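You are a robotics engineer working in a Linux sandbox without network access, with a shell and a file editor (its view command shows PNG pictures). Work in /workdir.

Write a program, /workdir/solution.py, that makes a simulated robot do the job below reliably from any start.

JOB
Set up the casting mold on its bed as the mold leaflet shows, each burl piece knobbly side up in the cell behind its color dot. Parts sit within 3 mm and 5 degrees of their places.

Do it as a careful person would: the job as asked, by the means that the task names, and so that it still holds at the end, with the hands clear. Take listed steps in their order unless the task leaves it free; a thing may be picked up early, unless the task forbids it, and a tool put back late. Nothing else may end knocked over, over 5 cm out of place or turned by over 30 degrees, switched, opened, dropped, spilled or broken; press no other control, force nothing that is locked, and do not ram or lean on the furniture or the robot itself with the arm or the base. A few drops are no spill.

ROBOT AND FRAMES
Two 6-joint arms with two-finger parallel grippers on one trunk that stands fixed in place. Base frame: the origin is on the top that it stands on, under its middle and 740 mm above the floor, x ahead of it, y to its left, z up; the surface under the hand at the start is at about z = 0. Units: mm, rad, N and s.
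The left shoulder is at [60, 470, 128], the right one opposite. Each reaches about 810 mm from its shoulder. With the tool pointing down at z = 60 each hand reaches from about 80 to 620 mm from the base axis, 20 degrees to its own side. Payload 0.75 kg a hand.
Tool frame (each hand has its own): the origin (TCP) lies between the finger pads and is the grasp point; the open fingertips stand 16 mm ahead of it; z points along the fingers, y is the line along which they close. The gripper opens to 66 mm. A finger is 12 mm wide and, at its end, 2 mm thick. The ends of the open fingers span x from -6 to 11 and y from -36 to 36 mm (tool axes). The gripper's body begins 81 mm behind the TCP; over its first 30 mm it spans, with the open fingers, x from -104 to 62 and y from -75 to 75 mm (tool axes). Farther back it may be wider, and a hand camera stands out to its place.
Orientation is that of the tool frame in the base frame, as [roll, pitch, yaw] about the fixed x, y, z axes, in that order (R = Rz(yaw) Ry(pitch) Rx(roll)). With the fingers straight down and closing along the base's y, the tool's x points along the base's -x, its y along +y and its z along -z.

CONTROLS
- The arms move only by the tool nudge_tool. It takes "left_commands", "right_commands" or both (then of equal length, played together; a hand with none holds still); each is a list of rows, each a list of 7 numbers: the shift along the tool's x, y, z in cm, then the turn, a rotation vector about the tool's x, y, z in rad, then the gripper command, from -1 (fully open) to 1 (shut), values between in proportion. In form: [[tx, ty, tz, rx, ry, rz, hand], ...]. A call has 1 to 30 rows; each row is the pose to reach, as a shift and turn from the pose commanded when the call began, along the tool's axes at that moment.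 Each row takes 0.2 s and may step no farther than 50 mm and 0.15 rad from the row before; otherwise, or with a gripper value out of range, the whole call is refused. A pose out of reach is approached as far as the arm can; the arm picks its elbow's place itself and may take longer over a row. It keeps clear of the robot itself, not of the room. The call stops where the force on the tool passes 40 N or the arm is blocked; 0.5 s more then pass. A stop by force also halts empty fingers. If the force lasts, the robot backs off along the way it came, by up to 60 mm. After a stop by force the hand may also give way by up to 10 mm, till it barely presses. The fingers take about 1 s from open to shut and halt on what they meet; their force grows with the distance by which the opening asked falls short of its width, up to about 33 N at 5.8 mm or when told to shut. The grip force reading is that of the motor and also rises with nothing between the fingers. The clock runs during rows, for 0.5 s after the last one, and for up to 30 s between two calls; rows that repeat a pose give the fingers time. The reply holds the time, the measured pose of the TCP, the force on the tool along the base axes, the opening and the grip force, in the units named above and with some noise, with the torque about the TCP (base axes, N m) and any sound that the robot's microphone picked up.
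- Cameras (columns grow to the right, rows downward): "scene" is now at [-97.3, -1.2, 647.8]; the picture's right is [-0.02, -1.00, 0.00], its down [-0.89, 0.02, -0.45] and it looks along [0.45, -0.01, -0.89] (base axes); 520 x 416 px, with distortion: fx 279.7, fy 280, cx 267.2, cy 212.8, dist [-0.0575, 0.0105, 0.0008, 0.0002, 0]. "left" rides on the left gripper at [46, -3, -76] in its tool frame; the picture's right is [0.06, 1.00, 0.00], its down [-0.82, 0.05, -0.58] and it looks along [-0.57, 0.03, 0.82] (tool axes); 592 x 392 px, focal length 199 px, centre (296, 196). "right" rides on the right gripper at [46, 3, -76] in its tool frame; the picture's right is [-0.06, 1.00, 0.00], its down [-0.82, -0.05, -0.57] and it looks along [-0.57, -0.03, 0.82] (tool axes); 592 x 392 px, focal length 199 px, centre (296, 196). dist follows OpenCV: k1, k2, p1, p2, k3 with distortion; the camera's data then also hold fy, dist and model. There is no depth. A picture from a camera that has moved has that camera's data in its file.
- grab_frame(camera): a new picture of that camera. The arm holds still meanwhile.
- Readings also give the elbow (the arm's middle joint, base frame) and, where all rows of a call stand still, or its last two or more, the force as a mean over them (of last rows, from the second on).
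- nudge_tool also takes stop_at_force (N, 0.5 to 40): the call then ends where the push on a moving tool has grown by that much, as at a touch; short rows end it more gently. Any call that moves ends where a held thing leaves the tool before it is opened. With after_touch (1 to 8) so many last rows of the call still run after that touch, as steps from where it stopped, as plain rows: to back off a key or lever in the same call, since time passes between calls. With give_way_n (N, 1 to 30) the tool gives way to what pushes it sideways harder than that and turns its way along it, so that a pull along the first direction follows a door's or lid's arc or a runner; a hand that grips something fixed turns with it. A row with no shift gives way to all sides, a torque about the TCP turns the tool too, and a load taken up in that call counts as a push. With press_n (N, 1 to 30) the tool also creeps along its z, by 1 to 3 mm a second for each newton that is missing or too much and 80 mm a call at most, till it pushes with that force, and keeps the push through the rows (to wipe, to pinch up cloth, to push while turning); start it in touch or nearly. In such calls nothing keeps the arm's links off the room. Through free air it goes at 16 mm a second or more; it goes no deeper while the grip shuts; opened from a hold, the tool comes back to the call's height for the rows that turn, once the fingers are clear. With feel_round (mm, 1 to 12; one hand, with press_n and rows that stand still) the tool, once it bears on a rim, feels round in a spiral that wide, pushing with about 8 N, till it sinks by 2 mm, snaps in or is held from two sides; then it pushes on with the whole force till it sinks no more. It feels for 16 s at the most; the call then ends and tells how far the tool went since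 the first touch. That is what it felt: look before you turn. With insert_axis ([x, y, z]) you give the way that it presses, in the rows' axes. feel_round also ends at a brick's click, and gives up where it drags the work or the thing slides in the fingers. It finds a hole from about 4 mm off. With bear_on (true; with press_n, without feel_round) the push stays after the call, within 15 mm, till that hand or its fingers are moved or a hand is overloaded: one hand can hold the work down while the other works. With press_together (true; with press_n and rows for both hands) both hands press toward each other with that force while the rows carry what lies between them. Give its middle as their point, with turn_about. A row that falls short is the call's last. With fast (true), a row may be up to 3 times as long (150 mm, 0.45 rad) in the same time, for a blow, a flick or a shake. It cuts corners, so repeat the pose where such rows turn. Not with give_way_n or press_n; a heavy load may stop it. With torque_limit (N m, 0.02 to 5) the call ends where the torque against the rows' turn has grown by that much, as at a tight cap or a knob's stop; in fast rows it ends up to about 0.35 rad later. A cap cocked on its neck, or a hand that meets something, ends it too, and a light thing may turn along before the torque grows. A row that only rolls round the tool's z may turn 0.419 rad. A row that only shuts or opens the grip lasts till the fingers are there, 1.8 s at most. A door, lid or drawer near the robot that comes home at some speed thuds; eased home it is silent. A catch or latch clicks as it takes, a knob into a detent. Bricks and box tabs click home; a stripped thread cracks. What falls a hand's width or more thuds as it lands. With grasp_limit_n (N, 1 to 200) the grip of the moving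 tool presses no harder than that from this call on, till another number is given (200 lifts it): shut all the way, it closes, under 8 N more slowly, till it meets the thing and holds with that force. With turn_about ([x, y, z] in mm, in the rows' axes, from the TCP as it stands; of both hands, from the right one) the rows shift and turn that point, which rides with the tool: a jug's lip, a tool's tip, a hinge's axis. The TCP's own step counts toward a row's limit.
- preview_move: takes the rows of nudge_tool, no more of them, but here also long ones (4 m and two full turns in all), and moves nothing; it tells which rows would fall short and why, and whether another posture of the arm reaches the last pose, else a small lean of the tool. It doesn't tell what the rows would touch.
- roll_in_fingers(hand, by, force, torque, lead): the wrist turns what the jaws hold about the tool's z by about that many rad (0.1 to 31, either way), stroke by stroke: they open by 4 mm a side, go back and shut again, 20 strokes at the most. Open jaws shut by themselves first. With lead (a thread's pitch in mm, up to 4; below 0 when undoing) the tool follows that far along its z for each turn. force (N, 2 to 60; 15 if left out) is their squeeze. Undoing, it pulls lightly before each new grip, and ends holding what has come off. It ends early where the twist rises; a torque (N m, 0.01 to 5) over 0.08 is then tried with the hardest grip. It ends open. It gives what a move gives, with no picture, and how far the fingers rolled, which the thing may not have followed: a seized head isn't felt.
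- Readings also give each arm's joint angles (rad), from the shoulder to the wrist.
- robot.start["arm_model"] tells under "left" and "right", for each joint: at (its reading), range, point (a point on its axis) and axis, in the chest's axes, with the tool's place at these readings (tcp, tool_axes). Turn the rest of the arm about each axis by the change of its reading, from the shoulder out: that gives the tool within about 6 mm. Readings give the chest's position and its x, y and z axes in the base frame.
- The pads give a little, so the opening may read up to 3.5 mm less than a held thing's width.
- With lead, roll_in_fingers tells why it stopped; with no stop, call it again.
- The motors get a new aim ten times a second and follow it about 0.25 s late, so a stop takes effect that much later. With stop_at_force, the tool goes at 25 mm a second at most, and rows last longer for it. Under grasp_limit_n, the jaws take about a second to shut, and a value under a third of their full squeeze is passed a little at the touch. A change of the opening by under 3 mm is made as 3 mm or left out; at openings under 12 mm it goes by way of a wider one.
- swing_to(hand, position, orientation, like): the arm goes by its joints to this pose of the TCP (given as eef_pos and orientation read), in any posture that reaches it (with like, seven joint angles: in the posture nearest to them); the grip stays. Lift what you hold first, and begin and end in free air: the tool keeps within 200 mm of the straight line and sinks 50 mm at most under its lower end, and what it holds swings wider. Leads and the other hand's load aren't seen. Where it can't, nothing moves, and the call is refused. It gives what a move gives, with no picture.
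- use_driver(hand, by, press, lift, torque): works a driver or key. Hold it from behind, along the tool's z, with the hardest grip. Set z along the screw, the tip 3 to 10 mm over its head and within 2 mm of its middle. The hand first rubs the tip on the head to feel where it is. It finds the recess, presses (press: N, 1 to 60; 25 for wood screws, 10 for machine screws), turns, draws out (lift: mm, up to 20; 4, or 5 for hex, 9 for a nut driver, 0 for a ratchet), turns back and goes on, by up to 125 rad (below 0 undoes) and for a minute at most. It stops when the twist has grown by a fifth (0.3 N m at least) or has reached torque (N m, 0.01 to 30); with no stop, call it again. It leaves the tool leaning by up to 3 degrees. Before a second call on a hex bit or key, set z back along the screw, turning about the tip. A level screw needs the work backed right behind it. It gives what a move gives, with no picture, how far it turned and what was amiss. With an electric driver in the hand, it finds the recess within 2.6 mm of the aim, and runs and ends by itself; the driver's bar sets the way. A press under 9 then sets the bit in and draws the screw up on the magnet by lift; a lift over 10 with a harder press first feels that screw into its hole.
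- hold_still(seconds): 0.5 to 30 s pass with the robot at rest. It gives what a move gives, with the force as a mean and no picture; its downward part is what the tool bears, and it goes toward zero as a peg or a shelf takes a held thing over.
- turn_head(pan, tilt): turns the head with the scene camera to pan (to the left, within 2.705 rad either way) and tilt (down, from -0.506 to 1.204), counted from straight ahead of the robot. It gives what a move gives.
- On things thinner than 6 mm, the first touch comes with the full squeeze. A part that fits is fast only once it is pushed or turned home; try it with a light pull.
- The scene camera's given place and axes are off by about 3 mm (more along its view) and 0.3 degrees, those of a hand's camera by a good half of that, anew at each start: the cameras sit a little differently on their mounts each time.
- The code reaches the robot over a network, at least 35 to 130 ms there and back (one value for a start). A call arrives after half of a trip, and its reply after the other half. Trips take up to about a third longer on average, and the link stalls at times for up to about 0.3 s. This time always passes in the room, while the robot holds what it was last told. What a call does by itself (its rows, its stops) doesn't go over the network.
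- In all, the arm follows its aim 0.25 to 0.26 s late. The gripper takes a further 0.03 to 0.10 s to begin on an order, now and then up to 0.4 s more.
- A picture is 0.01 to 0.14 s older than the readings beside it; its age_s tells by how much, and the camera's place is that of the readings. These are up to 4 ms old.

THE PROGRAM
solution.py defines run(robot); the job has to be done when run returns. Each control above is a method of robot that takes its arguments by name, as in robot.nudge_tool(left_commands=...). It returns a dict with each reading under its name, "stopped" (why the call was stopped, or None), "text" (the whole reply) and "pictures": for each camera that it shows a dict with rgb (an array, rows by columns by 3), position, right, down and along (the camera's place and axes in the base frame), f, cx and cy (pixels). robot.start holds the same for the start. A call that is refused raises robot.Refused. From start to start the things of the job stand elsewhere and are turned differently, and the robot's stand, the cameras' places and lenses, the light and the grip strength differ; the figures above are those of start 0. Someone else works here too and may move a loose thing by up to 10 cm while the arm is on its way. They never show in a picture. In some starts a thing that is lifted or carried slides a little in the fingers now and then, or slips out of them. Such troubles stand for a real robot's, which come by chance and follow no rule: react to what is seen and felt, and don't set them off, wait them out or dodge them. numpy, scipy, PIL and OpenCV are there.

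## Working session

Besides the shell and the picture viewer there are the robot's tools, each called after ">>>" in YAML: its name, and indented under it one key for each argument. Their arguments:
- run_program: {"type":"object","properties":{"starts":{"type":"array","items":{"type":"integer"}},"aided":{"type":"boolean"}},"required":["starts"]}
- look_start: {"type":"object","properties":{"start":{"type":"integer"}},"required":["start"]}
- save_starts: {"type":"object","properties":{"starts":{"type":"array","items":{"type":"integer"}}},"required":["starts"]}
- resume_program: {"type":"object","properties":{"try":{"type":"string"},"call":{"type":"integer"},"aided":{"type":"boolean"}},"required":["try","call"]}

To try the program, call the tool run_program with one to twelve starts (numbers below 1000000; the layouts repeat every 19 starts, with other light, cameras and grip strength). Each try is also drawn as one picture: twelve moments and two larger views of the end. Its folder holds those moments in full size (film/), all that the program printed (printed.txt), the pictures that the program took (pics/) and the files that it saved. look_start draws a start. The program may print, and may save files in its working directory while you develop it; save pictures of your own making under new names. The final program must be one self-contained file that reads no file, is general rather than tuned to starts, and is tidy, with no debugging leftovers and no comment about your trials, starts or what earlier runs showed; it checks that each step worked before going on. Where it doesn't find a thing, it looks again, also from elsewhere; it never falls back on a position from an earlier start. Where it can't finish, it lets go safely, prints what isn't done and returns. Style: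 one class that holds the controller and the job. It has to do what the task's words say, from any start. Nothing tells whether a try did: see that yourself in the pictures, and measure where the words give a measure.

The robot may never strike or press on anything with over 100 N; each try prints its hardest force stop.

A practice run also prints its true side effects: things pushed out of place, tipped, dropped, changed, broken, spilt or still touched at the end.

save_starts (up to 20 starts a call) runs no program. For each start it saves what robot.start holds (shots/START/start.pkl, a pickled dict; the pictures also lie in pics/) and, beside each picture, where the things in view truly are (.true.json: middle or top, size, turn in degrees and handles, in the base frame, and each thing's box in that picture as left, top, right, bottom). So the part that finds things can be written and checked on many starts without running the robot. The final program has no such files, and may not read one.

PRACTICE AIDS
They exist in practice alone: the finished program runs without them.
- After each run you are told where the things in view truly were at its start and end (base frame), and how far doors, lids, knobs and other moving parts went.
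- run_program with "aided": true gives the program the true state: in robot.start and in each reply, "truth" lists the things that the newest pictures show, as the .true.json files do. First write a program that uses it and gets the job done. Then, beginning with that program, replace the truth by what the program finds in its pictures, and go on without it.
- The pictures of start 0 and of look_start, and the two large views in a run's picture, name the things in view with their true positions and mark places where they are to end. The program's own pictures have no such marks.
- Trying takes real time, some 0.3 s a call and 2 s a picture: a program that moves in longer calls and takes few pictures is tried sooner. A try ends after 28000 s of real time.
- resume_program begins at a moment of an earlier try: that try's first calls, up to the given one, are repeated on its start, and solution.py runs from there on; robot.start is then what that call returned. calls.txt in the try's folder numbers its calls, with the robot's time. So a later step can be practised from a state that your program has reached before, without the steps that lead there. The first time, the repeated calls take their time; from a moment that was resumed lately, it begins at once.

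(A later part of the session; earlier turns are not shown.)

```bash
cd /workdir; cat src/c_job.py | head -520
```

```text
# ------------------------------------------------------------------ the job

STAGES = ('wall', 'divider', 'burl', 'yoke')
LEAN = .17  # by how much a part is leant as it enters its seat
CELL_REACH = 13  # how deep the fingers may go between the walls, which yield a little
CELL_OPENING = 3.2  # and by how much they open there
CENTRED, TOLERANCE = 1.7, 3  # how near to its place a burl piece is set, and has to be
TOUCH, PRESS = 2.5, 7  # the pushes (N) that tell a touch and that bring a part home
MOST_SPLAY = 3.5  # by how much the walls' tops may part
HOME = {'wall': 1.6, 'divider': 4, 'yoke': 2.1}  # how high a part may read when it is home
MOST_TILT = .3  # how far the hand follows the tilt of a fallen part
SHOVE = 60  # how far a part is pushed that the fingers cannot get round
PATIENCE = 24  # after so many troubles the job is given up

# How far below its top a standing part is gripped, and at which places along it, the best first.
GRIPS = {'wall': (26, (0, -38, 38, -68, 68)), 'divider': (21, (5,)), 'burl': (11, (0,)),
         'yoke': (13, (12, -14, 38, -38))}
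GRIP_LEANS = np.radians((0, 10, 20, 30, 42, -12, -24, -38))


def alike(shape, frame):
    """The poses of an upright shape that look the same as this one."""
    return [frame] if shape is WALL else [frame, frame @ turn(z=PI)]


def place_in(seat, part):
    """The seat's pose, turned the way that the part is."""
    return min(alike(part.shape, seat.pose), key=lambda goal: np.abs(goal - part.pose).sum())


def filled(seats):
    return [seat for seat in seats if seat.part]


def slides_at(seat, goal):
    """The seat's ways to slide in, along the x and y of a part at this pose."""
    return (seat.slides @ goal[:3, :2]).round()


def leaning(shape, slide):
    """The turn that dips the edge of a part that leads as it slides this way."""
    return turn(-LEAN * slide[1], 2 * slide[0] / shape.size[0])


class Trouble(Exception):
    """A step did not work."""


SETBACKS = Trouble, ValueError, cv2.error  # the last two come of pictures that make no sense


class MoldSetter:
    """The controller of both arms, and the job that they do."""

    def __init__(self, robot):
        self.robot = robot
        self.arms = [self.make_arm(name) for name in HANDS]
        self.note(robot.start)
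        self.bed = None
        self.seats = []
        self.parts = [Record(shape=shape, pose=None, guesses=[], eye=None, seat=None)
                      for shape in (WALL, WALL, *[DIVIDER] * 4, *BURLS.values(), YOKE, YOKE)]
        self.leaflets = []
        self.scene = None
        self.decoys = []
        self.failed_picks = []
        self.troubles = 0

    # -------------------------------------------------------------- moving

    def make_arm(self, name):
        start = self.robot.start
        reading = self.read_pose(start, name)
        shoulder = np.add(start['arm_model'][name]['point'][1], start['chest position'])
        return Record(name=name, shoulder=shoulder, command=reading, reading=reading,
                      errors=np.zeros(len(ARM_SIGMAS)), spread=np.diag(ARM_SIGMAS ** 2),
                      last_look=reading, lag=np.array([0, -.012, -.005, 0, 0, 0]),
                      heading=np.zeros(6), grip=-1.0, held=None, hold=None, width=0,
                      drags=[2], parked=False, learnt=False)

    @staticmethod
    def read_pose(reply, name):
        rotation = Rotation.from_euler('xyz', reply[name + '_orientation']).as_matrix()
        return pose(reply[name + '_eef_pos'], rotation)

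    def note(self, reply):
        for arm in self.arms:
            arm.reading = self.read_pose(reply, arm.name)
            arm.tool = true_tool(arm, arm.reading)
            arm.gap = reply[arm.name + '_finger_gap']
            arm.push = reply[arm.name + '_wrist_force'][2]
            if arm.held:
                arm.held.pose = arm.tool @ arm.hold

    def play(self, arm, commands):
        """Send the tool's command through these poses."""
        path = [arm.command]
        for command in commands:
            start, step = path[-1], offset(command, path[-1])
            count = int(max(np.linalg.norm(step[:3]) / 48, np.linalg.norm(step[3:]) / .145)) + 1
            path += [motion(step * (k + 1) / count, start[:3, 3]) @ start for k in range(count)]
        steps = [offset(inverse(arm.command) @ command, np.eye(4)) for command in path[1:31]]
        rows = [[*(step[:3] / 10).tolist(), *step[3:].tolist(), arm.grip] for step in steps]
        try:
            reply = self.robot.nudge_tool(**{arm.name + '_commands': rows})
        except self.robot.Refused as refusal:
            raise Trouble(f'a move was refused: {refusal}')
        arm.command = arm.command @ motion(steps[-1])
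        self.note(reply)
        if reply['stopped']:
            arm.command, arm.heading = arm.reading, np.zeros(6)
            raise Trouble(f'the {arm.name} arm stopped: {reply["stopped"]}')
        if 'out of reach' in reply['text']:
            arm.command = tool_pose(arm.shoulder, joint_angles(arm.shoulder, arm.reading) + arm.lag)
        if arm.held and arm.gap < arm.width - 4:
            raise Trouble(f'the {arm.held.shape.kind} has slipped out')
        if path[31:]:
            self.play(arm, path[31:])

    @staticmethod
    def path(arm, start, goal, stride):
        """Poses along a straight line, with the wrist turning as its joints allow."""
        first, last = (joint_angles(arm.shoulder, end) for end in (start, goal))
        way = goal[:3, 3] - start[:3, 3]
        count = int(max(np.linalg.norm(way) / stride, np.abs(last - first).max() / .12)) + 1
        return [pose(start[:3, 3] + share * way,
                     tool_pose(arm.shoulder, first + share * (last - first))[:3, :3])
                for share in np.arange(1, count + 1) / count]

    def go(self, arm, goal, stride=30):
        """Move the tool through free air, allowing for the joints' sag and friction."""
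        commands, previous = [], joint_angles(arm.shoulder, arm.reading)
        for waypoint in self.path(arm, arm.reading, reading_for(arm, goal), stride):
            angles = joint_angles(arm.shoulder, waypoint)
            moving = np.abs(angles - previous) > .12 * FRICTION_LAG + 3e-4
            arm.heading = np.where(moving, np.sign(angles - previous), arm.heading)
            commands.append(tool_pose(arm.shoulder, angles + arm.lag + FRICTION_LAG * arm.heading))
            previous = angles
        arm.parked = False
        self.play(arm, commands)
        behind = joint_angles(arm.shoulder, arm.command) - joint_angles(arm.shoulder, arm.reading)
        arm.lag = np.clip(behind - FRICTION_LAG * arm.heading, -.07, .07)

    def creep(self, arm, *twists, pivot=(0, 0, 0)):
        """Add small twists to the command, one after the other, gently."""
        now, commands = joint_angles(arm.shoulder, arm.reading), []
        angles = joint_angles(arm.shoulder, arm.command)
        for twist in twists:
            goal = reading_for(arm, motion(twist, pivot) @ arm.tool)
            change = joint_angles(arm.shoulder, goal) - now
            count = 3 + int(np.abs(change).max() / .02)
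            commands += [tool_pose(arm.shoulder, angles + change * (k + 1) / count)
                         for k in range(count)]
            angles = angles + change
        self.play(arm, commands + commands[-1:] * 2)

    def reach(self, arm, goal, within=1.5, tries=5, stride=30):
        """Go to a pose in free air and correct till the tool is there."""
        for _ in range(tries):
            self.go(arm, goal, stride)
            miss = offset(goal, arm.tool)
            if np.linalg.norm(miss * (1, 1, .6, 100, 100, 100)) < within:
                return
        if np.linalg.norm(miss[:3]) > within + 4:
            raise Trouble(f'the {arm.name} arm does not get to its goal')

    @staticmethod
    def outline(arm):
        """Points on the hand and on what it holds, in the tool's frame."""
        held = [carry(arm.hold, arm.held.shape.corners)] if arm.held else []
        return np.vstack([hand_points(arm.gap), *held])

    def lowest(self, arm, tool):
        return carry(tool, self.outline(arm))[:, 2].min()

    def rise(self, arm):
        """Straight up, till everything on the table is passed over."""
        missing = TRAVEL_HEIGHT - self.lowest(arm, arm.tool)
        if missing > 12:
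            self.go(arm, raised(arm.tool, missing), stride=12)

    def cross(self, arm, goal):
        """Up and across to a pose, or to over it, by a way that keeps off the leaflets."""
        self.rise(arm)
        goal = raised(goal, max(TRAVEL_HEIGHT - self.lowest(arm, goal), 0))
        points = self.outline(arm)
        enough = min(30, *(self.room(carry(end, points)) - 3 for end in (arm.tool, goal)))
        direct = self.path(arm, arm.tool, goal, 20)
        routes = [[goal]] + [[shift(x) @ direct[int(share * len(direct))], goal]
                             for x in (-40, 40, -80, 80, -120, -160) for share in (.5, .25, .75)]

        def room_along(route):
            return min(enough, *(self.room(carry(tool, points))
                                 for start, end in zip([arm.tool] + route, route)
                                 for tool in self.path(arm, start, end, 20)))
        if room_along(routes[0]) < enough:
            routes = [max(routes, key=room_along)]
        for waypoint in routes[0]:
            self.go(arm, waypoint)

    def travel(self, arm, goal, within=3):
        """Up, across and down to a pose, with the other arm out of the way."""
        for other in self.arms:
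            if other is not arm and not other.held:
                self.park(other)
        across = offset(goal, arm.tool)
        if np.hypot(*across[:2]) > 12 or np.linalg.norm(across[3:]) > .2:
            self.cross(arm, goal)
        self.reach(arm, goal, within, stride=15)

    def park(self, arm):
        if not arm.parked:
            self.cross(arm, shift(240, 500 * np.sign(arm.shoulder[1]), 170) @ DOWN)
            arm.parked = True

    def set_gap(self, arm, gap):
        grip = float(np.clip(1 - gap / (FULL_GAP / 2), -1, 1))
        if abs(grip - arm.grip) > .01:
            arm.grip = grip
            self.play(arm, [arm.command] * 2)

    # -------------------------------------------------------------- seeing

    def bodies(self):
        return [self.bed] + [part for part in self.parts if part.pose is not None]

    def floor_at(self, spots):
        """The height of what a thing would stand on at these spots."""
        local = np.abs(carry(inverse(self.bed.pose), spots) - BED.middle)
        return np.where((local[:, :2] < BED.size[:2] / 2).all(1), BED_TOP, 0)

    def on_bed(self, shape, frame):
        """Whether any of a shape at this pose is over the bed."""
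        return self.floor_at(carry(frame, shape.points)).any()

    def seat_near(self, part):
        """The seat that a part is in or nearly in, or None."""
        near = (seat for seat in self.seats if seat.shape is part.shape and not seat.part
                and np.linalg.norm(offset(part.pose, seat.pose)[:3]) < 8)
        return part.seat or next(near, None)

    def scene_view(self, pan=0):
        self.robot.turn_head(pan=pan, tilt=1.05)
        return make_view(self.robot.grab_frame(camera='scene')['pictures']['scene'])

    def survey(self):
        """Find the bed, the leaflets and the loose parts with the scene camera.

        It sees little of what is in the mold, so parts that are at their seats keep their poses.
        """
        for arm in self.arms:
            self.park(arm)
        self.scene = self.scene_view()
        wood = cv2.erode(hue_map(self.scene, WOOD), np.ones((7, 7)))
        self.scene.wood = cv2.dilate(wood, np.ones((9, 9)))
        self.leaflets = find_leaflets(self.scene)[1]
        for pan in (0, .3, -.3):
            found = find_bed(self.scene_view(pan) if pan else self.scene)
            if found or self.bed:
                break
        else:
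            raise Trouble('the bed is not in sight')
        if not self.bed or found and mismatch(found.pose, self.bed.pose) > 14:
            self.set_bed(found)
        for part in self.parts:
            if part.pose is not None and not self.seat_near(part):
                part.pose = None
        self.spot_missing(self.scene, least=.3)

    def set_bed(self, bed):
        """Begin anew with the bed where it is now; what is seated on it has moved along."""
        seats = self.make_seats(bed)
        for old, new in zip(self.seats, seats):
            if old.part:
                old.part.pose = bed.pose @ inverse(self.bed.pose) @ old.part.pose
                new.part, old.part.seat = old.part, new
        self.bed, self.seats = bed, seats
        for arm in self.arms:
            arm.learnt = False

    def spot_missing(self, view, least):
        """Look for the parts whose places are not known, in what nothing else explains."""
        taken = find_leaflets(view)[0] | (view.clear < .5)
        for x, y, radius, _ in BED.dots:
            (dot,), (depth,) = project(view, carry(self.bed.pose, [(x, y, BED_TOP)]))
            cv2.circle(taken, np.int32(dot.clip(-5e3, 5e3).round()).tolist(),
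                       int(radius * view.focal[0] / max(depth, 50)), 1, -1)
        for part in self.missing():
            paint = paint_map(view, part.shape.colour) * (1 - taken)
            for body in self.decoys + self.bodies():
                if (body.shape.colour == part.shape.colour).all():
                    paint *= 1 - cv2.dilate(silhouette(view, body), np.ones((3, 3)))
            self.spot(part, view, paint, least)

    def spot(self, part, view, paint, least):
        """Find a loose part roughly by its top, with a guess for each way that it may rest there.

        A find counts if at least this share of the part's edges is in the picture.
        """
        shape = part.shape
        wood = cv2.blur(hue_map(view, WOOD), (17, 17)) * (shape is DIVIDER)
        prior = spread((5, 5, .01, 1e-4, 1e-4, 4 / shape.size[0]))

        def floor(spots):
            on_holder = sample(wood, project(view, spots * (1, 1, 0))[0][None])[0] > .2
            return np.maximum(self.floor_at(spots), HOLDER_FLOOR * on_holder)

        def matches(among):
            found = [search_top(view, paint, among, shape, rest, floor)
                     for rest in (UPRIGHT, LYING, ON_END)[:2 + (shape.kind == 'burl')]]
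            return sorted(found, key=lambda match: -match.score - .15 * stands(match.pose))
        for _ in range(3):
            seeds = seeds_in(view, paint)
            best = matches(seeds)[0] if len(seeds) else None
            if not best or best.score < .2:
                return
            spots = at_height(view, seeds, 30)
            near = np.linalg.norm(spots - spots[best.seed], axis=1) < 25
            fits = [self.fit_part(view, part, match.pose, prior) for match in matches(seeds[near])]
            if max(fit.share for fit in fits) > least:
                part.pose, part.guesses = fits[0].pose, [fit.pose for fit in fits]
                part.eye = view.camera[:3, 3]
                return
            paint = paint * (1 - silhouette(view, Record(shape=shape, pose=best.pose)))

    @staticmethod
    def make_seats(bed):
        """The parts' places in the leaflet's order, each with its depth and its ways to slide in.

        Walls slide outward, which leaves the dividers the most room.
        """
        def seat(name, shape, x, y, z, yaw, depth, slides=((1, 0), (-1, 0))):
            return Record(name=name, shape=shape, part=None, miss=0, depth=depth,
                          slides=slides @ bed.pose[:3, :2].T,
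                          pose=bed.pose @ shift(x, y, z) @ turn(z=yaw))
        top = GROOVE_FLOOR + WALL_HEIGHT
        notch = GROOVE_FLOOR + NOTCH_FLOOR
        walls = [seat(f'{name} wall', WALL, 0, side * WALL_Y, GROOVE_FLOOR, yaw,
                      BED_TOP - GROOVE_FLOOR, [(1, side)])
                 for name, side, yaw in (('near', -1, 0), ('far', 1, PI))]
        dividers = [seat(f'divider {k + 1}', DIVIDER, x, 0, BED_TOP, PI / 2, top - BED_TOP)
                    for k, x in enumerate(SLOT_X)]
        burls = [seat(f'{dye} burl piece', BURLS[dye], x, 0, BED_TOP, PI / 2, top - BED_TOP,
                      [(0, 0)]) for x, _, _, dye in bed.shape.dots]
        yokes = [seat(f'{name} yoke', YOKE, x, 0, notch - YOKE_LEG, PI / 2, top - notch)
                 for name, x in (('left', -NOTCH_X), ('right', NOTCH_X))]
        return walls + dividers + burls + yokes

    def look(self, arm):
        """Take a picture with a hand's camera, and calibrate the arm on the mold in it."""
        view = make_view(self.robot.grab_frame(camera=arm.name)['pictures'][arm.name])
        mask_fingers(view, arm.gap)
        kept = np.exp(-mismatch(arm.reading, arm.last_look) / 150 - .02)
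        arm.last_look = arm.reading
        arm.errors[LOCAL] *= kept
        arm.spread[LOCAL] *= kept
        arm.spread[:, LOCAL] *= kept
        arm.spread[LOCAL, LOCAL] += np.diag(ARM_SIGMAS[LOCAL] ** 2) * (1 - kept ** 2)
        self.place_camera(arm, view)
        view.agreement = self.calibrate(arm, view)
        return view

    @staticmethod
    def place_camera(arm, view):
        view.camera = true_camera(arm, arm.reading)
        arm.tool = true_tool(arm, arm.reading)
        if arm.held:
            arm.held.pose = arm.tool @ arm.hold

    def calibrate(self, arm, view):
        """Update the arm's errors from the bed and the seated parts, as a Kalman filter does."""
        nudges = np.diag(ARM_SIGMAS * .01)
        gain = np.array([offset(true_camera(arm, arm.reading, arm.errors + nudge), view.camera)
                         for nudge in nudges]).T / np.diag(nudges)
        prior = gain @ arm.spread @ gain.T
        fixed = [self.bed] + [part for part in self.parts
                              if part.seat and part.shape.kind in ('wall', 'divider')]
        fit = align(view, fixed, self.bodies(), view.camera[:3, 3], prior, noise=1)
        if fit.matched < 50 or fit.share < .5:
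            return 0
        blend = arm.spread @ gain.T @ np.linalg.inv(prior)
        arm.errors = arm.errors - blend @ fit.twist
        arm.spread = arm.spread - blend @ (prior - fit.spread) @ blend.T
        self.place_camera(arm, view)
        return fit.share

    def fit_part(self, view, part, guess, prior, pivot=None, blind=False):
        """The pose near the guess at which the part fits the picture best."""
        trial = Record(shape=part.shape, pose=guess)
        if part.shape.kind == 'burl':
            view = stencil(view, part.shape)
        pivot = carry(guess, part.shape.middle) if pivot is None else pivot
        others = [body for body in self.bodies() if body is not part]
        fit = align(view, [trial], [trial] + others, pivot, prior, blind=blind)
        fit.pose = motion(fit.twist, pivot) @ guess
        return fit

    def fit_twice(self, view, part, guess, priors, lowest=-np.inf, **options):
        """Fit with a tight prior and with a wide one, which counts only if it is clearly better."""
        tight, wide = (self.fit_part(view, part, guess, prior, **options) for prior in priors)
        better = wide.matched > 1.08 * tight.matched + 3 and wide.share > tight.share + .04
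        return wide if better and wide.pose[2, 3] > lowest else tight

    def measure_held(self, arm, view):
        """Update the held part's pose in the tool. It can slide down and swing between the pads."""
        part = arm.held
        view = Record(**{**vars(view), 'clear': np.ones_like(view.clear)})
        level = np.cross(arm.tool[:3, 1], (0, 0, 1))
        level /= np.linalg.norm(level)
        pads = pose(rotation=np.c_[level, arm.tool[:3, 1], np.cross(level, arm.tool[:3, 1])])
        swing = .006 if part.shape.kind == 'burl' else .06
        priors = (spread((.5, .2, .4, .002, .006, .003), pads),
                  spread((1.5, .2, 5, .002, swing, .003), pads))
        fit = self.fit_twice(view, part, part.pose, priors, pivot=arm.tool[:3, 3],
                             blind=part.shape.kind in ('divider', 'yoke'))
        if fit.share > .3:
            part.pose, arm.hold = fit.pose, inverse(arm.tool) @ fit.pose
        return fit.share > .3

    def suppositions(self, part):
        """Ever wilder sets of poses that a loose part may have, each with the sigmas to fit by."""
        shape, guesses = part.shape, part.guesses or [part.pose]
        level = []
        for guess in guesses:
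            rolls = (0,) if shape is DIVIDER else range(4) if abs(guess[2, 0]) > .7 else (0, 2)
            level += [guess @ about_middle(shape, turn(x=roll * PI / 2) @ turn(z=yaw))
                      for roll in rolls for yaw in ((0, PI) if shape is WALL else (0,))]
        yaw = 7 / shape.size[0]
        yield level, (6, 6, .2, .003, .003, yaw)
        sightline = part.eye - part.pose[:3, 3]
        lifts = [pose(sightline * height / sightline[2])
                 for height in ((0, 12, 28, 40) if self.on_bed(shape, part.pose) else (0, 12))]
        yield [lift @ guess for guess in level for lift in lifts], (7, 7, 5, .1, .1, yaw)
        yield ([lift @ guess @ about_middle(shape, turn(x=roll)) for guess in guesses
                for lift in lifts[::2] for roll in (-1, -.5, .5, 1)], (9, 9, 7, .15, .15, yaw))

    def identify(self, view, part):
        """Measure how a loose part rests, starting from its guesses. True if it is seen."""
        def merit(fit):
            return fit.cover * (1 - .1 * (fit.pose[2, 2] < -.7)) - fit.extent / 2
        best = None
        good, poor = (.65, .4) if part.shape.kind == 'burl' else (.8, .5)
        for guesses, sigmas in self.suppositions(part):
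            fits = [self.fit_part(view, part, guess, spread(sigmas)) for guess in guesses]
            fit = max(fits, key=merit)
            if best is None or merit(fit) > max(merit(best), 0) + .1 * best.cover + 4:
                best = fit
            if best.share > good and best.matched > 60:
                break
        if best.share < poor or best.matched < 15:
            return False
        part.pose, part.guesses = best.pose, []
        if (part.shape is DIVIDER and part.pose[2, 2] < 0
                or part.shape.kind == 'burl' and is_reversed(view, part, self.bodies())):
            part.pose = part.pose @ about_middle(part.shape, turn(x=PI))
        return True

    # -------------------------------------------------------------- planning

    @staticmethod
    def grasps(shape, rest, shared):
        """Ways to hold a resting part from above: the tool's pose in its frame, the width, a cost.

        A shared grasp leaves room for the other hand.
        """
        depth, places = GRIPS[shape.kind]
        placed = resting(shape, rest)
        ends = carry(placed, shape.boxes[0].T if shape is YOKE else shape.corners)
        size = np.ptp(ends, axis=0)
        height = ends[:, 2].max() - min(depth, size[2] - 2.5)
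        tips = inverse(placed) @ shift(*ends.mean(0)[:2], height)
        grasps = []
        for quarter in range(4):
            length, width = np.roll(size[:2], quarter)
            if width > (50 if shared else 60):
                continue
            aside = min(.28 * length, 26)
            for lean, place in product(GRIP_LEANS, (aside, -aside) if shared else places):
                tool = (tips @ turn(z=quarter * PI / 2) @ shift(x=-place) @ turn(y=-lean)
                        @ DOWN @ shift(z=-FINGERTIP))
                cost = ((12 if lean < 0 else 5) * abs(lean) + 200 * max(abs(lean) - .53, 0)
                        + (0 if shared else abs(place - places[0]) ** 3 / 8000))
                grasps.append(Record(tool=tool, width=width, opening=min(width + 24, FULL_GAP),
                                     cost=cost, shared=shared))
        return grasps

    def grasps_for(self, part):
        """The grasps for a part as it rests. One that lies flat is to be handed over."""
        rest = rest_of(part.pose)
        flat = rest is not UPRIGHT and tilt_of(part.pose) < MOST_TILT
        return self.grasps(part.shape, rest, shared=flat)

    @staticmethod
    def grasping(part, grasp):
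        """The tool's pose for a grasp. It follows the part's tilt only so far."""
        tool = part.pose @ grasp.tool
        axis = np.cross(part.pose[:3, :3] @ rest_of(part.pose)[2, :3], (0, 0, 1))
        righting = axis * max(tilt_of(part.pose) - MOST_TILT, 0) / (np.linalg.norm(axis) + 1e-9)
        return motion(np.r_[0, 0, 0, righting], carry(tool, (0, 0, FINGERTIP / 2))) @ tool

    def strain(self, arm, tool):
        """The cost of working at this pose and of hovering over it."""
        cost = 0
        for each in (tool, raised(tool, 75)):
            angles = joint_angles(arm.shoulder, each)
            stretch = np.linalg.norm(wrist_of(arm.shoulder, each))
            if stretch > 588 or (angles < JOINT_LOW).any() or (angles > JOINT_HIGH).any():
                return np.inf
            cost += max(stretch - 500, 0) ** 2 / 800 + max(280 - stretch, 0) ** 2 / 400
        return cost

    def room(self, points):
        """How near these points come to the camera's pole, the arms' feet and the leaflets."""
        least = np.hypot(points[:, 0], points[:, 1]).min() - 35
        for arm in self.arms:
            apart = np.linalg.norm((points - arm.shoulder)[:, :2], axis=1)
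            least = min(least, (apart - np.maximum(105 - points[:, 2] / 4, 70)).min())
        for first, last in self.leaflets:
```

```bash
cd /workdir; sed -n '520,900p' src/c_job.py
```

```text
        for first, last in self.leaflets:
            length = np.linalg.norm(last - first)
            along = (last - first) / length
            ahead = np.array([-along[1], along[0]]) * np.sign(-along[1])
            before = .33 * points[:, 2] - (points[:, :2] - first) @ ahead
            beside = np.abs((points[:, :2] - (first + last) / 2) @ along) - length / 2
            least = min(least, np.maximum(before, beside).min())
        return least

    def crowding(self, tool, gap, part):
        """The cost of how near the hand comes to other things at this pose."""
        points = carry(tool, hand_points(gap))
        low = points[points[:, 2] < max(90, points[:, 2].min() + 1)]
        near = min([distances(low, body).min() for body in self.bodies() if body is not part
                    and np.linalg.norm(body.pose[:3, 3] - tool[:3, 3]) < 230] + [low[:, 2].min()])
        room = self.room(points)
        if near < 0 or room < 0:
            return np.inf
        spots = project(self.scene, low * (1, 1, 0) + (0, 0, HOLDER_TOP / 2))[0]
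        on_holder = (sample(self.scene.wood, spots[None])[0] * (low[:, 2] < HOLDER_TOP)).max()
        cramped = max(35 - room, 0) ** 2 / 30 + 10 * max(8 - room, 0)
        return 60 / (near + 2) + cramped + 60 * on_holder

    def effort(self, arm, tool, gap, part):
        return self.strain(arm, tool) + self.crowding(tool, gap, part)

    def costs(self, part, tools, gaps):
        """For each arm, the cost of working on the part at each of these poses and openings."""
        costs = np.array([[self.strain(arm, tool) for tool in tools] for arm in self.arms])
        for k in np.flatnonzero(np.isfinite(costs).any(0)):
            costs[:, k] += self.crowding(tools[k], gaps[k], part)
        return costs

    def pick_costs(self, part, grasps, frame):
        """A trouble may have come from the grasp, so after troubles others get their chance."""
        dice = np.random.default_rng(self.troubles)
        chance = dice.uniform(0, min(2 * self.troubles, 12), len(grasps))
        tools = [self.grasping(Record(pose=frame), grasp) for grasp in grasps]
        own = [grasp.cost + 50 * np.linalg.norm((tool - frame @ grasp.tool)[:3, 1])
               for grasp, tool in zip(grasps, tools)]
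        return chance + own + self.costs(part, tools, [grasp.opening for grasp in grasps])

    def put_costs(self, part, grasps, frame):
        tools = [frame @ grasp.tool for grasp in grasps]
        return self.costs(part, tools, [grasp.width for grasp in grasps])

    def seat_costs(self, part, grasps, seat, goal):
        costs = self.put_costs(part, grasps, raised(goal, 12 * (seat.shape.kind == 'burl')))
        entries = [goal @ leaning(seat.shape, slide) for slide in slides_at(seat, goal)]
        entering = [[min(self.strain(arm, entry @ grasp.tool) for entry in entries)
                     for grasp in grasps] for arm in self.arms]
        return costs + np.minimum(entering, 100) / 3

    def cheapest(self, plans, grasps):
        """The best of plans that are given as costs, part, seat and goal, with arm and grasp."""
        costs, part, seat, goal = min(plans, key=lambda plan: plan[0].min())
        hand, index = np.unravel_index(costs.argmin(), costs.shape)
        return Record(arm=self.arms[hand], grasp=grasps[index], part=part, seat=seat, goal=goal,
                      cost=costs.min())

    def plan(self, parts, seats):
        """The cheapest way to bring one of these parts to one of these seats, or nearer to it.

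        A plan without a goal only lifts the part, to right it or to put it aside.
        """
        standing = [part for part in parts if stands(part.pose)]
        if not (standing and seats):
            part = parts[self.troubles % len(parts)]
            grasps = self.grasps_for(part)
            costs = self.pick_costs(part, grasps, part.pose)
            return self.cheapest([(costs, part, None, None)], grasps)
        grasps = self.grasps(seats[0].shape, UPRIGHT, shared=False)
        picks = [(self.pick_costs(part, grasps, part.pose), part) for part in standing]
        handiest_pick, handiest = min(picks, key=lambda item: item[0].min())
        puts = [(self.seat_costs(handiest, grasps, seat, goal), seat, goal)
                for seat in seats for goal in alike(seat.shape, seat.pose)]
        plans = [(pick + put, part, seat, goal) for pick, part in picks for put, seat, goal in puts]
        if min(costs.min() for costs, *_ in plans) > 70:
            best_put = np.min([put for put, *_ in puts], axis=0)
            for spot in self.free_spots(handiest, UPRIGHT, 24):
                costs = handiest_pick + self.put_costs(handiest, grasps, spot)
                if np.isfinite(costs.min()):
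                    onward = (self.pick_costs(handiest, grasps, spot) + best_put).min()
                    plans.append((costs + onward + 10, handiest, None, spot))
        return self.cheapest(plans, grasps)

    def footprint(self, part, frame):
        """Points under and round a part at this pose, and the share of bare mat there."""
        rest = rest_of(frame)
        half = extent(part.shape, rest) / 2 + 14
        patch = [(x, y, 0) for x in np.linspace(-half[0], half[0], 13)
                 for y in np.linspace(-half[1], half[1], 7)]
        points = carry(frame @ pose(part.shape.middle) @ inverse(rest), patch) * (1, 1, 0)
        colours = sample(self.scene.image, project(self.scene, points)[0][None])[0]
        return points, np.mean(np.linalg.norm(hue(colours) - hue(MAT), axis=1) < .2)

    def free_spots(self, part, rest, count):
        """Poses for the resting part on bare mat, first those that both arms reach best."""
        others = [body for body in self.bodies() if body is not part]
        dice = np.random.default_rng(self.troubles)
        draws = dice.uniform((90, -350, 0), (480, 350, 2 * PI), (2000, 3))
        spots = []
        for x, y, yaw in sorted(draws, key=lambda draw: np.hypot(draw[0] - 60, 470 + abs(draw[1]))):
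            spot = shift(x, y) @ turn(z=yaw) @ resting(part.shape, rest)
            points, bare = self.footprint(part, spot)
            if (bare > .93 and self.room(points) > 35
                    and all(distances(points + (0, 0, 5), body).min() > 0 for body in others)):
                spots.append(spot)
            if len(spots) == count:
                break
        return spots

    def meeting(self, giver, taker):
        """The best pose of the held part for a hand-over, and the grasp of the hand that takes it.

        The hands meet in a V, and the taking one comes from what is to be the part's top.
        """
        part, side = giver.held, np.sign(giver.shoulder[1])
        giving = inverse(giver.hold)
        choices = [(np.inf, None, None)]
        rest = UPRIGHT if abs(giving[2, 2]) < .7 else LYING
        for grasp in self.grasps(part.shape, rest, shared=True):
            hands = ((giver, giving, hand_points(giver.gap)),
                     (taker, grasp.tool, hand_points(FULL_GAP)))
            apart = cdist(*(carry(tool, points) for _, tool, points in hands)).min()
            if apart < 8:
                continue
            axes = Rotation.align_vectors([(0, -side, -1), (0, side, -1)],
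                                          [giving[:3, 2], grasp.tool[:3, 2]])[0].as_matrix()
            for x, y, yaw in product((190, 250, 310), (-170, 0, 170), (-.5, 0, .5)):
                frame = shift(x, y, 150) @ turn(z=yaw) @ pose(-axes @ part.shape.middle, axes)
                cost = 200 / apart + grasp.cost + 4 * abs(yaw) + 5 * self.on_bed(part.shape, frame)
                for arm, tool, _ in hands:
                    cost += self.effort(arm, frame @ tool, FULL_GAP, part)
                choices.append((cost, frame, grasp))
        _, frame, grasp = min(choices, key=lambda choice: choice[0])
        if grasp is None:
            raise Trouble(f'there is no way to hand the {part.shape.kind} over')
        return frame, grasp

    # -------------------------------------------------------------- handling

    def viewpoint(self, arm, x, y, z, yaw, lean):
        """A pose over the bed, on the arm's side of it, drawn back till the arm has room."""
        side = np.sign(arm.shoulder[1])
        tool = (pose(self.bed.pose[:3, 3] + (x, side * y, z)) @ turn(z=side * np.radians(yaw))
                @ turn(y=-np.radians(lean)) @ DOWN)
        for _ in range(40):
            if self.room(carry(tool, hand_points(FULL_GAP))) < 35 and tool[0, 3] > 150:
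                tool = shift(x=-6) @ tool
            elif np.linalg.norm(wrist_of(arm.shoulder, tool)) > 555:
                tool = shift(y=6 * side) @ tool
        return tool

    def learn_arm(self, arm):
        """Calibrate an arm on views of the bed from several poses."""
        views = [(-30, 120, 200, 0, 0), (0, 110, 130, -70, 15), (-50, 40, 130, 0, 0),
                 (-30, 70, 150, 50, 0), (-60, 20, 170, 0, 15)]
        self.set_gap(arm, FULL_GAP)
        for first in range(3):
            arm.errors, arm.spread = np.zeros(len(ARM_SIGMAS)), np.diag(ARM_SIGMAS ** 2)
            shares = []
            for spot in np.roll(views, first, axis=0):
                self.travel(arm, self.viewpoint(arm, *spot), within=15)
                shares.append(self.look(arm).agreement)
            if sorted(shares)[1] > .55:
                arm.learnt = True
                return
        raise Trouble(f'the {arm.name} camera does not see the bed')

    def look_from(self, arm, goal, within):
        self.travel(arm, goal, within)
        self.set_gap(arm, FULL_GAP)
        return self.look(arm)

    def search(self):
        """Look for missing parts from elsewhere: with the hands, and with the head turned.

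        What is not seen anywhere may be hidden in the mold.
        """
        def views():
            for aside in (0, 200, 330):
                for arm in self.arms:
                    spot = self.viewpoint(arm, -20, aside, 170 + aside / 8, 0, 0)
                    yield self.look_from(arm, spot, 15)
                    self.park(arm)
                    if not aside:
                        yield self.scene_view(.45 * np.sign(arm.shoulder[1]))
        for view in views():
            self.spot_missing(view, least=.55)
            if not self.missing():
                return
        decoys, self.decoys = self.decoys, []
        hidden = all(self.on_bed(decoy.shape, decoy.pose) for decoy in decoys)
        if not (hidden and self.take_apart()):
            raise Trouble(f'a {self.missing()[0].shape.kind} is not in sight')

    def lose(self, part, why):
        """Forget where a part is, and pass over that place when it is next looked for."""
        self.decoys.append(Record(shape=part.shape, pose=part.pose))
        part.pose = None
        raise Trouble(why)

    def inspect(self, plan):
        """Hover over the plan's part and measure it, from two places if need be. Gives the arm."""
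        arm, part = plan.arm, plan.part
        hover = raised(self.grasping(part, plan.grasp), 55)
        if not np.isfinite(plan.cost):
            arm = min(self.arms, key=lambda arm: np.linalg.norm(arm.shoulder - part.pose[:3, 3]))
            x, y, _ = part.pose[:3, 3] - self.bed.pose[:3, 3]
            hover = self.viewpoint(arm, x - 30, y * np.sign(arm.shoulder[1]), 110, 0, 0)
        if not (self.identify(self.look_from(arm, hover, 5), part)
                or self.identify(self.look_from(arm, self.beside(arm, hover), 5), part)):
            self.lose(part, f'the {part.shape.kind} is not where it was seen')
        return arm

    def beside(self, arm, tool):
        """A pose a little higher and to the roomier side, for a slanting view."""
        def ease(side):
            return min(self.room(carry(side, hand_points(FULL_GAP))), 40) - self.strain(arm, side)
        return max((raised(tool @ shift(y=y), 15) for y in (-40, 40)), key=ease)

    def take(self, arm, part, grasp):
        """Lower the fingers round the part, shut them and lift it. Gives the grasp as made."""
        before = self.grasping(part, grasp)
        above = top_of(part.shape, part.pose) - tip_height(before) + 10
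        found = self.identify(self.look_from(arm, raised(before, above + 8), 3), part)
        if not stands(part.pose):
            grasp = min(self.grasps_for(part),
                        key=lambda each: mismatch(self.grasping(part, each), before))
        goal = self.grasping(part, grasp)
        if not found or np.linalg.norm(offset(goal, before)[3:]) > .3:
            raise Trouble(f'the {part.shape.kind} is not as it was seen')
        self.set_gap(arm, grasp.opening)
        self.reach(arm, raised(goal, above + 4), within=2.5)
        if not self.descend(arm, np.eye(4), goal, 0, stride=4):
            if offset(arm.tool, goal)[2] > (above - 10) / 2:
                raise Trouble(f'the fingers met something at the {part.shape.kind}')
            self.creep(arm, (0, 0, self.load(arm) / 3, 0, 0, 0))
        self.grip(arm, part, part.pose, grasp)
        if self.on_bed(part.shape, part.pose):
            self.withdraw(arm, GROOVE_FLOOR + WALL_HEIGHT)
        self.go(arm, raised(arm.tool, 14), stride=4)
        self.rise(arm)
        return grasp

    def grip(self, arm, part, frame, grasp):
        """Shut the fingers on the part at this pose. A tilted part may wedge at any width."""
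        self.set_gap(arm, 0)
        if abs(arm.gap + 1 - grasp.width) > 4 and (arm.gap < 5 or tilt_of(frame) < MOST_TILT):
            raise Trouble(f'the fingers missed the {part.shape.kind}')
        # The pads centre and square the part; it keeps its place in their plane.
        planned = inverse(grasp.tool)
        slip = offset(inverse(arm.tool) @ frame, planned) * (1, 0, 1, 0, 1, 0)
        arm.held, arm.hold, arm.width = part, motion(slip, planned[:3, 3]) @ planned, arm.gap

    def shove(self, part):
        """Push a part along its length to a better place, with shut fingers. False without room."""
        rest = rest_of(part.pose)
        grasps = self.grasps(part.shape, rest, shared=True)
        length, _, height = extent(part.shape, rest)
        along = (part.pose @ inverse(rest))[:3, 0]
        tips = middle_of(part) + (0, 0, max(height / 2 - 10, 2.5 - height / 2))
        choices = []
        for way in (0, PI):
            heading = turn(z=np.arctan2(along[1], along[0]) + way)
            landing = pose(SHOVE * heading[:3, 0]) @ part.pose
            bare = self.footprint(part, landing)[1]
            gain = 100 * bare - self.pick_costs(part, grasps, landing).min()
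            for arm, facing in product(self.arms, (0, PI)):
                ends = [pose(tips) @ heading @ shift(x - length / 2) @ turn(z=facing) @ DOWN
                        @ shift(z=-FINGERTIP) for x in (-16, SHOVE - 6)]
                cost = sum(self.effort(arm, tool, 0, part) for tool in ends)
                choices.append((cost - gain, arm, *ends))
        cost, arm, start, end = min(choices, key=lambda choice: choice[0])
        if not np.isfinite(cost):
            return False
        self.travel(arm, raised(start, 30))
        self.set_gap(arm, 0)
        if not self.descend(arm, np.eye(4), start, 0, stride=3):
            raise Trouble(f'the fingers met something at the {part.shape.kind}')
        for waypoint in self.path(arm, start, end, 12):
            self.go(arm, waypoint, stride=4)
        place = middle_of(part)
        self.survey()
        for other in self.bodies():
            if other.shape is part.shape and np.linalg.norm(middle_of(other) - place) < 12:
                self.lose(other, f'the {part.shape.kind} does not slide')
        return True

    def back_off(self, arm, gap):
        """Open the fingers and draw them back along their length."""
        arm.held = None
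        self.set_gap(arm, gap)
        self.go(arm, arm.tool @ shift(z=-50), stride=6)

    def hand_over(self, giver):
        """Pass a fallen part to the other hand, which then holds it a quarter turn more upright."""
        part = giver.held
        taker, = (arm for arm in self.arms if arm is not giver)
        frame, grasp = self.meeting(giver, taker)
        self.travel(giver, frame @ inverse(giver.hold), within=6)
        frame = part.pose
        for back, doubt in ((70, 1), (45, .5)):
            view = self.look_from(taker, frame @ grasp.tool @ shift(z=-back), 4)
            fit = self.fit_part(view, part, frame, spread(doubt * np.repeat([5, .05], 3)))
            if fit.share < .35:
                raise Trouble(f'the {part.shape.kind} is not seen in the other hand')
            frame = fit.pose
        self.reach(taker, frame @ grasp.tool @ shift(z=-35), within=3)
        self.reach(taker, frame @ grasp.tool, within=3, tries=2, stride=6)
        self.grip(taker, part, frame, grasp)
        self.back_off(giver, FULL_GAP)
        return taker

    def put_aside(self, arm):
        """Set the held part on a free spot, in the way that it rests best under the hand."""
        part = arm.held
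        spots = self.free_spots(part, rest_of(DOWN @ arm.hold), 80)
        costs = [self.strain(arm, spot @ inverse(arm.hold)) + rank / 8
                 + self.crowding(raised(spot, 4) @ inverse(arm.hold), arm.gap + 14, part)
                 for rank, spot in enumerate(spots)]
        if not np.isfinite(costs).any():
            raise Trouble(f'there is no free spot for the {part.shape.kind}')
        self.stand_down(arm, spots[np.argmin(costs)])

    def set_down_here(self, arm):
        """As a last resort, lower what is held till it bears on whatever is under it."""
        if arm.held:
            self.descend(arm, np.eye(4), raised(arm.tool, -self.lowest(arm, arm.tool)), 0, stride=4)
            self.let_go(arm, 14)

    def let_go(self, arm, margin):
        """Stop pushing, so that the hand will not spring; open a little and draw it straight up."""
        track = arm.tool
        if self.load(arm) >= TOUCH:
            arm.heading = np.zeros(6)
            self.go(arm, track)
        arm.held = None
        self.set_gap(arm, min(arm.gap + margin, FULL_GAP))
        self.go(arm, raised(track, 18), stride=4)
        self.go(arm, raised(track, 45), stride=8)

    def steer(self, arm, hold, goal, sink):
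        """One step of a frame that rides on the tool: sideways toward the goal, and down."""
        now = arm.tool @ hold
        error = offset(goal, now)
        step = .7 * error * (np.abs(error) > (.3, .3, 0, .008, .008, .003))
        step[2] = -sink
        self.creep(arm, step, pivot=now[:3, 3])

    @staticmethod
    def load(arm):
        """How much harder the arm pushes down than it takes to sink through free air."""
        return arm.push - np.median(arm.drags[-7:])

    def descend(self, arm, hold, goal, height, stride=2):
        """Steer a frame on the tool down to a height over the goal. False if it meets something."""
        for _ in range(50):
            left = offset(arm.tool @ hold, goal)[2] - height
            if left < .6:
                return True
            if self.load(arm) > PRESS:
                break
            before = arm.tool[2, 3]
            self.steer(arm, hold, goal, min(left, stride))
            if before - arm.tool[2, 3] > .6 * stride:
                arm.drags.append(arm.push)
        return False

    def settle(self, arm, force):
        """Lower the held part the last bit, till it bears on something with this force."""
        for _ in range(14):
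            if self.load(arm) < force:
                self.creep(arm, (0, 0, -1, 0, 0, 0))

    def aim(self, seat, goal):
        """Where a part has to go, given where the walls stand in their grooves."""
        if seat.shape is WALL:
            return goal @ shift(y=-.5)
        walls = [wall.part.pose for wall in self.seats[:2]]
```

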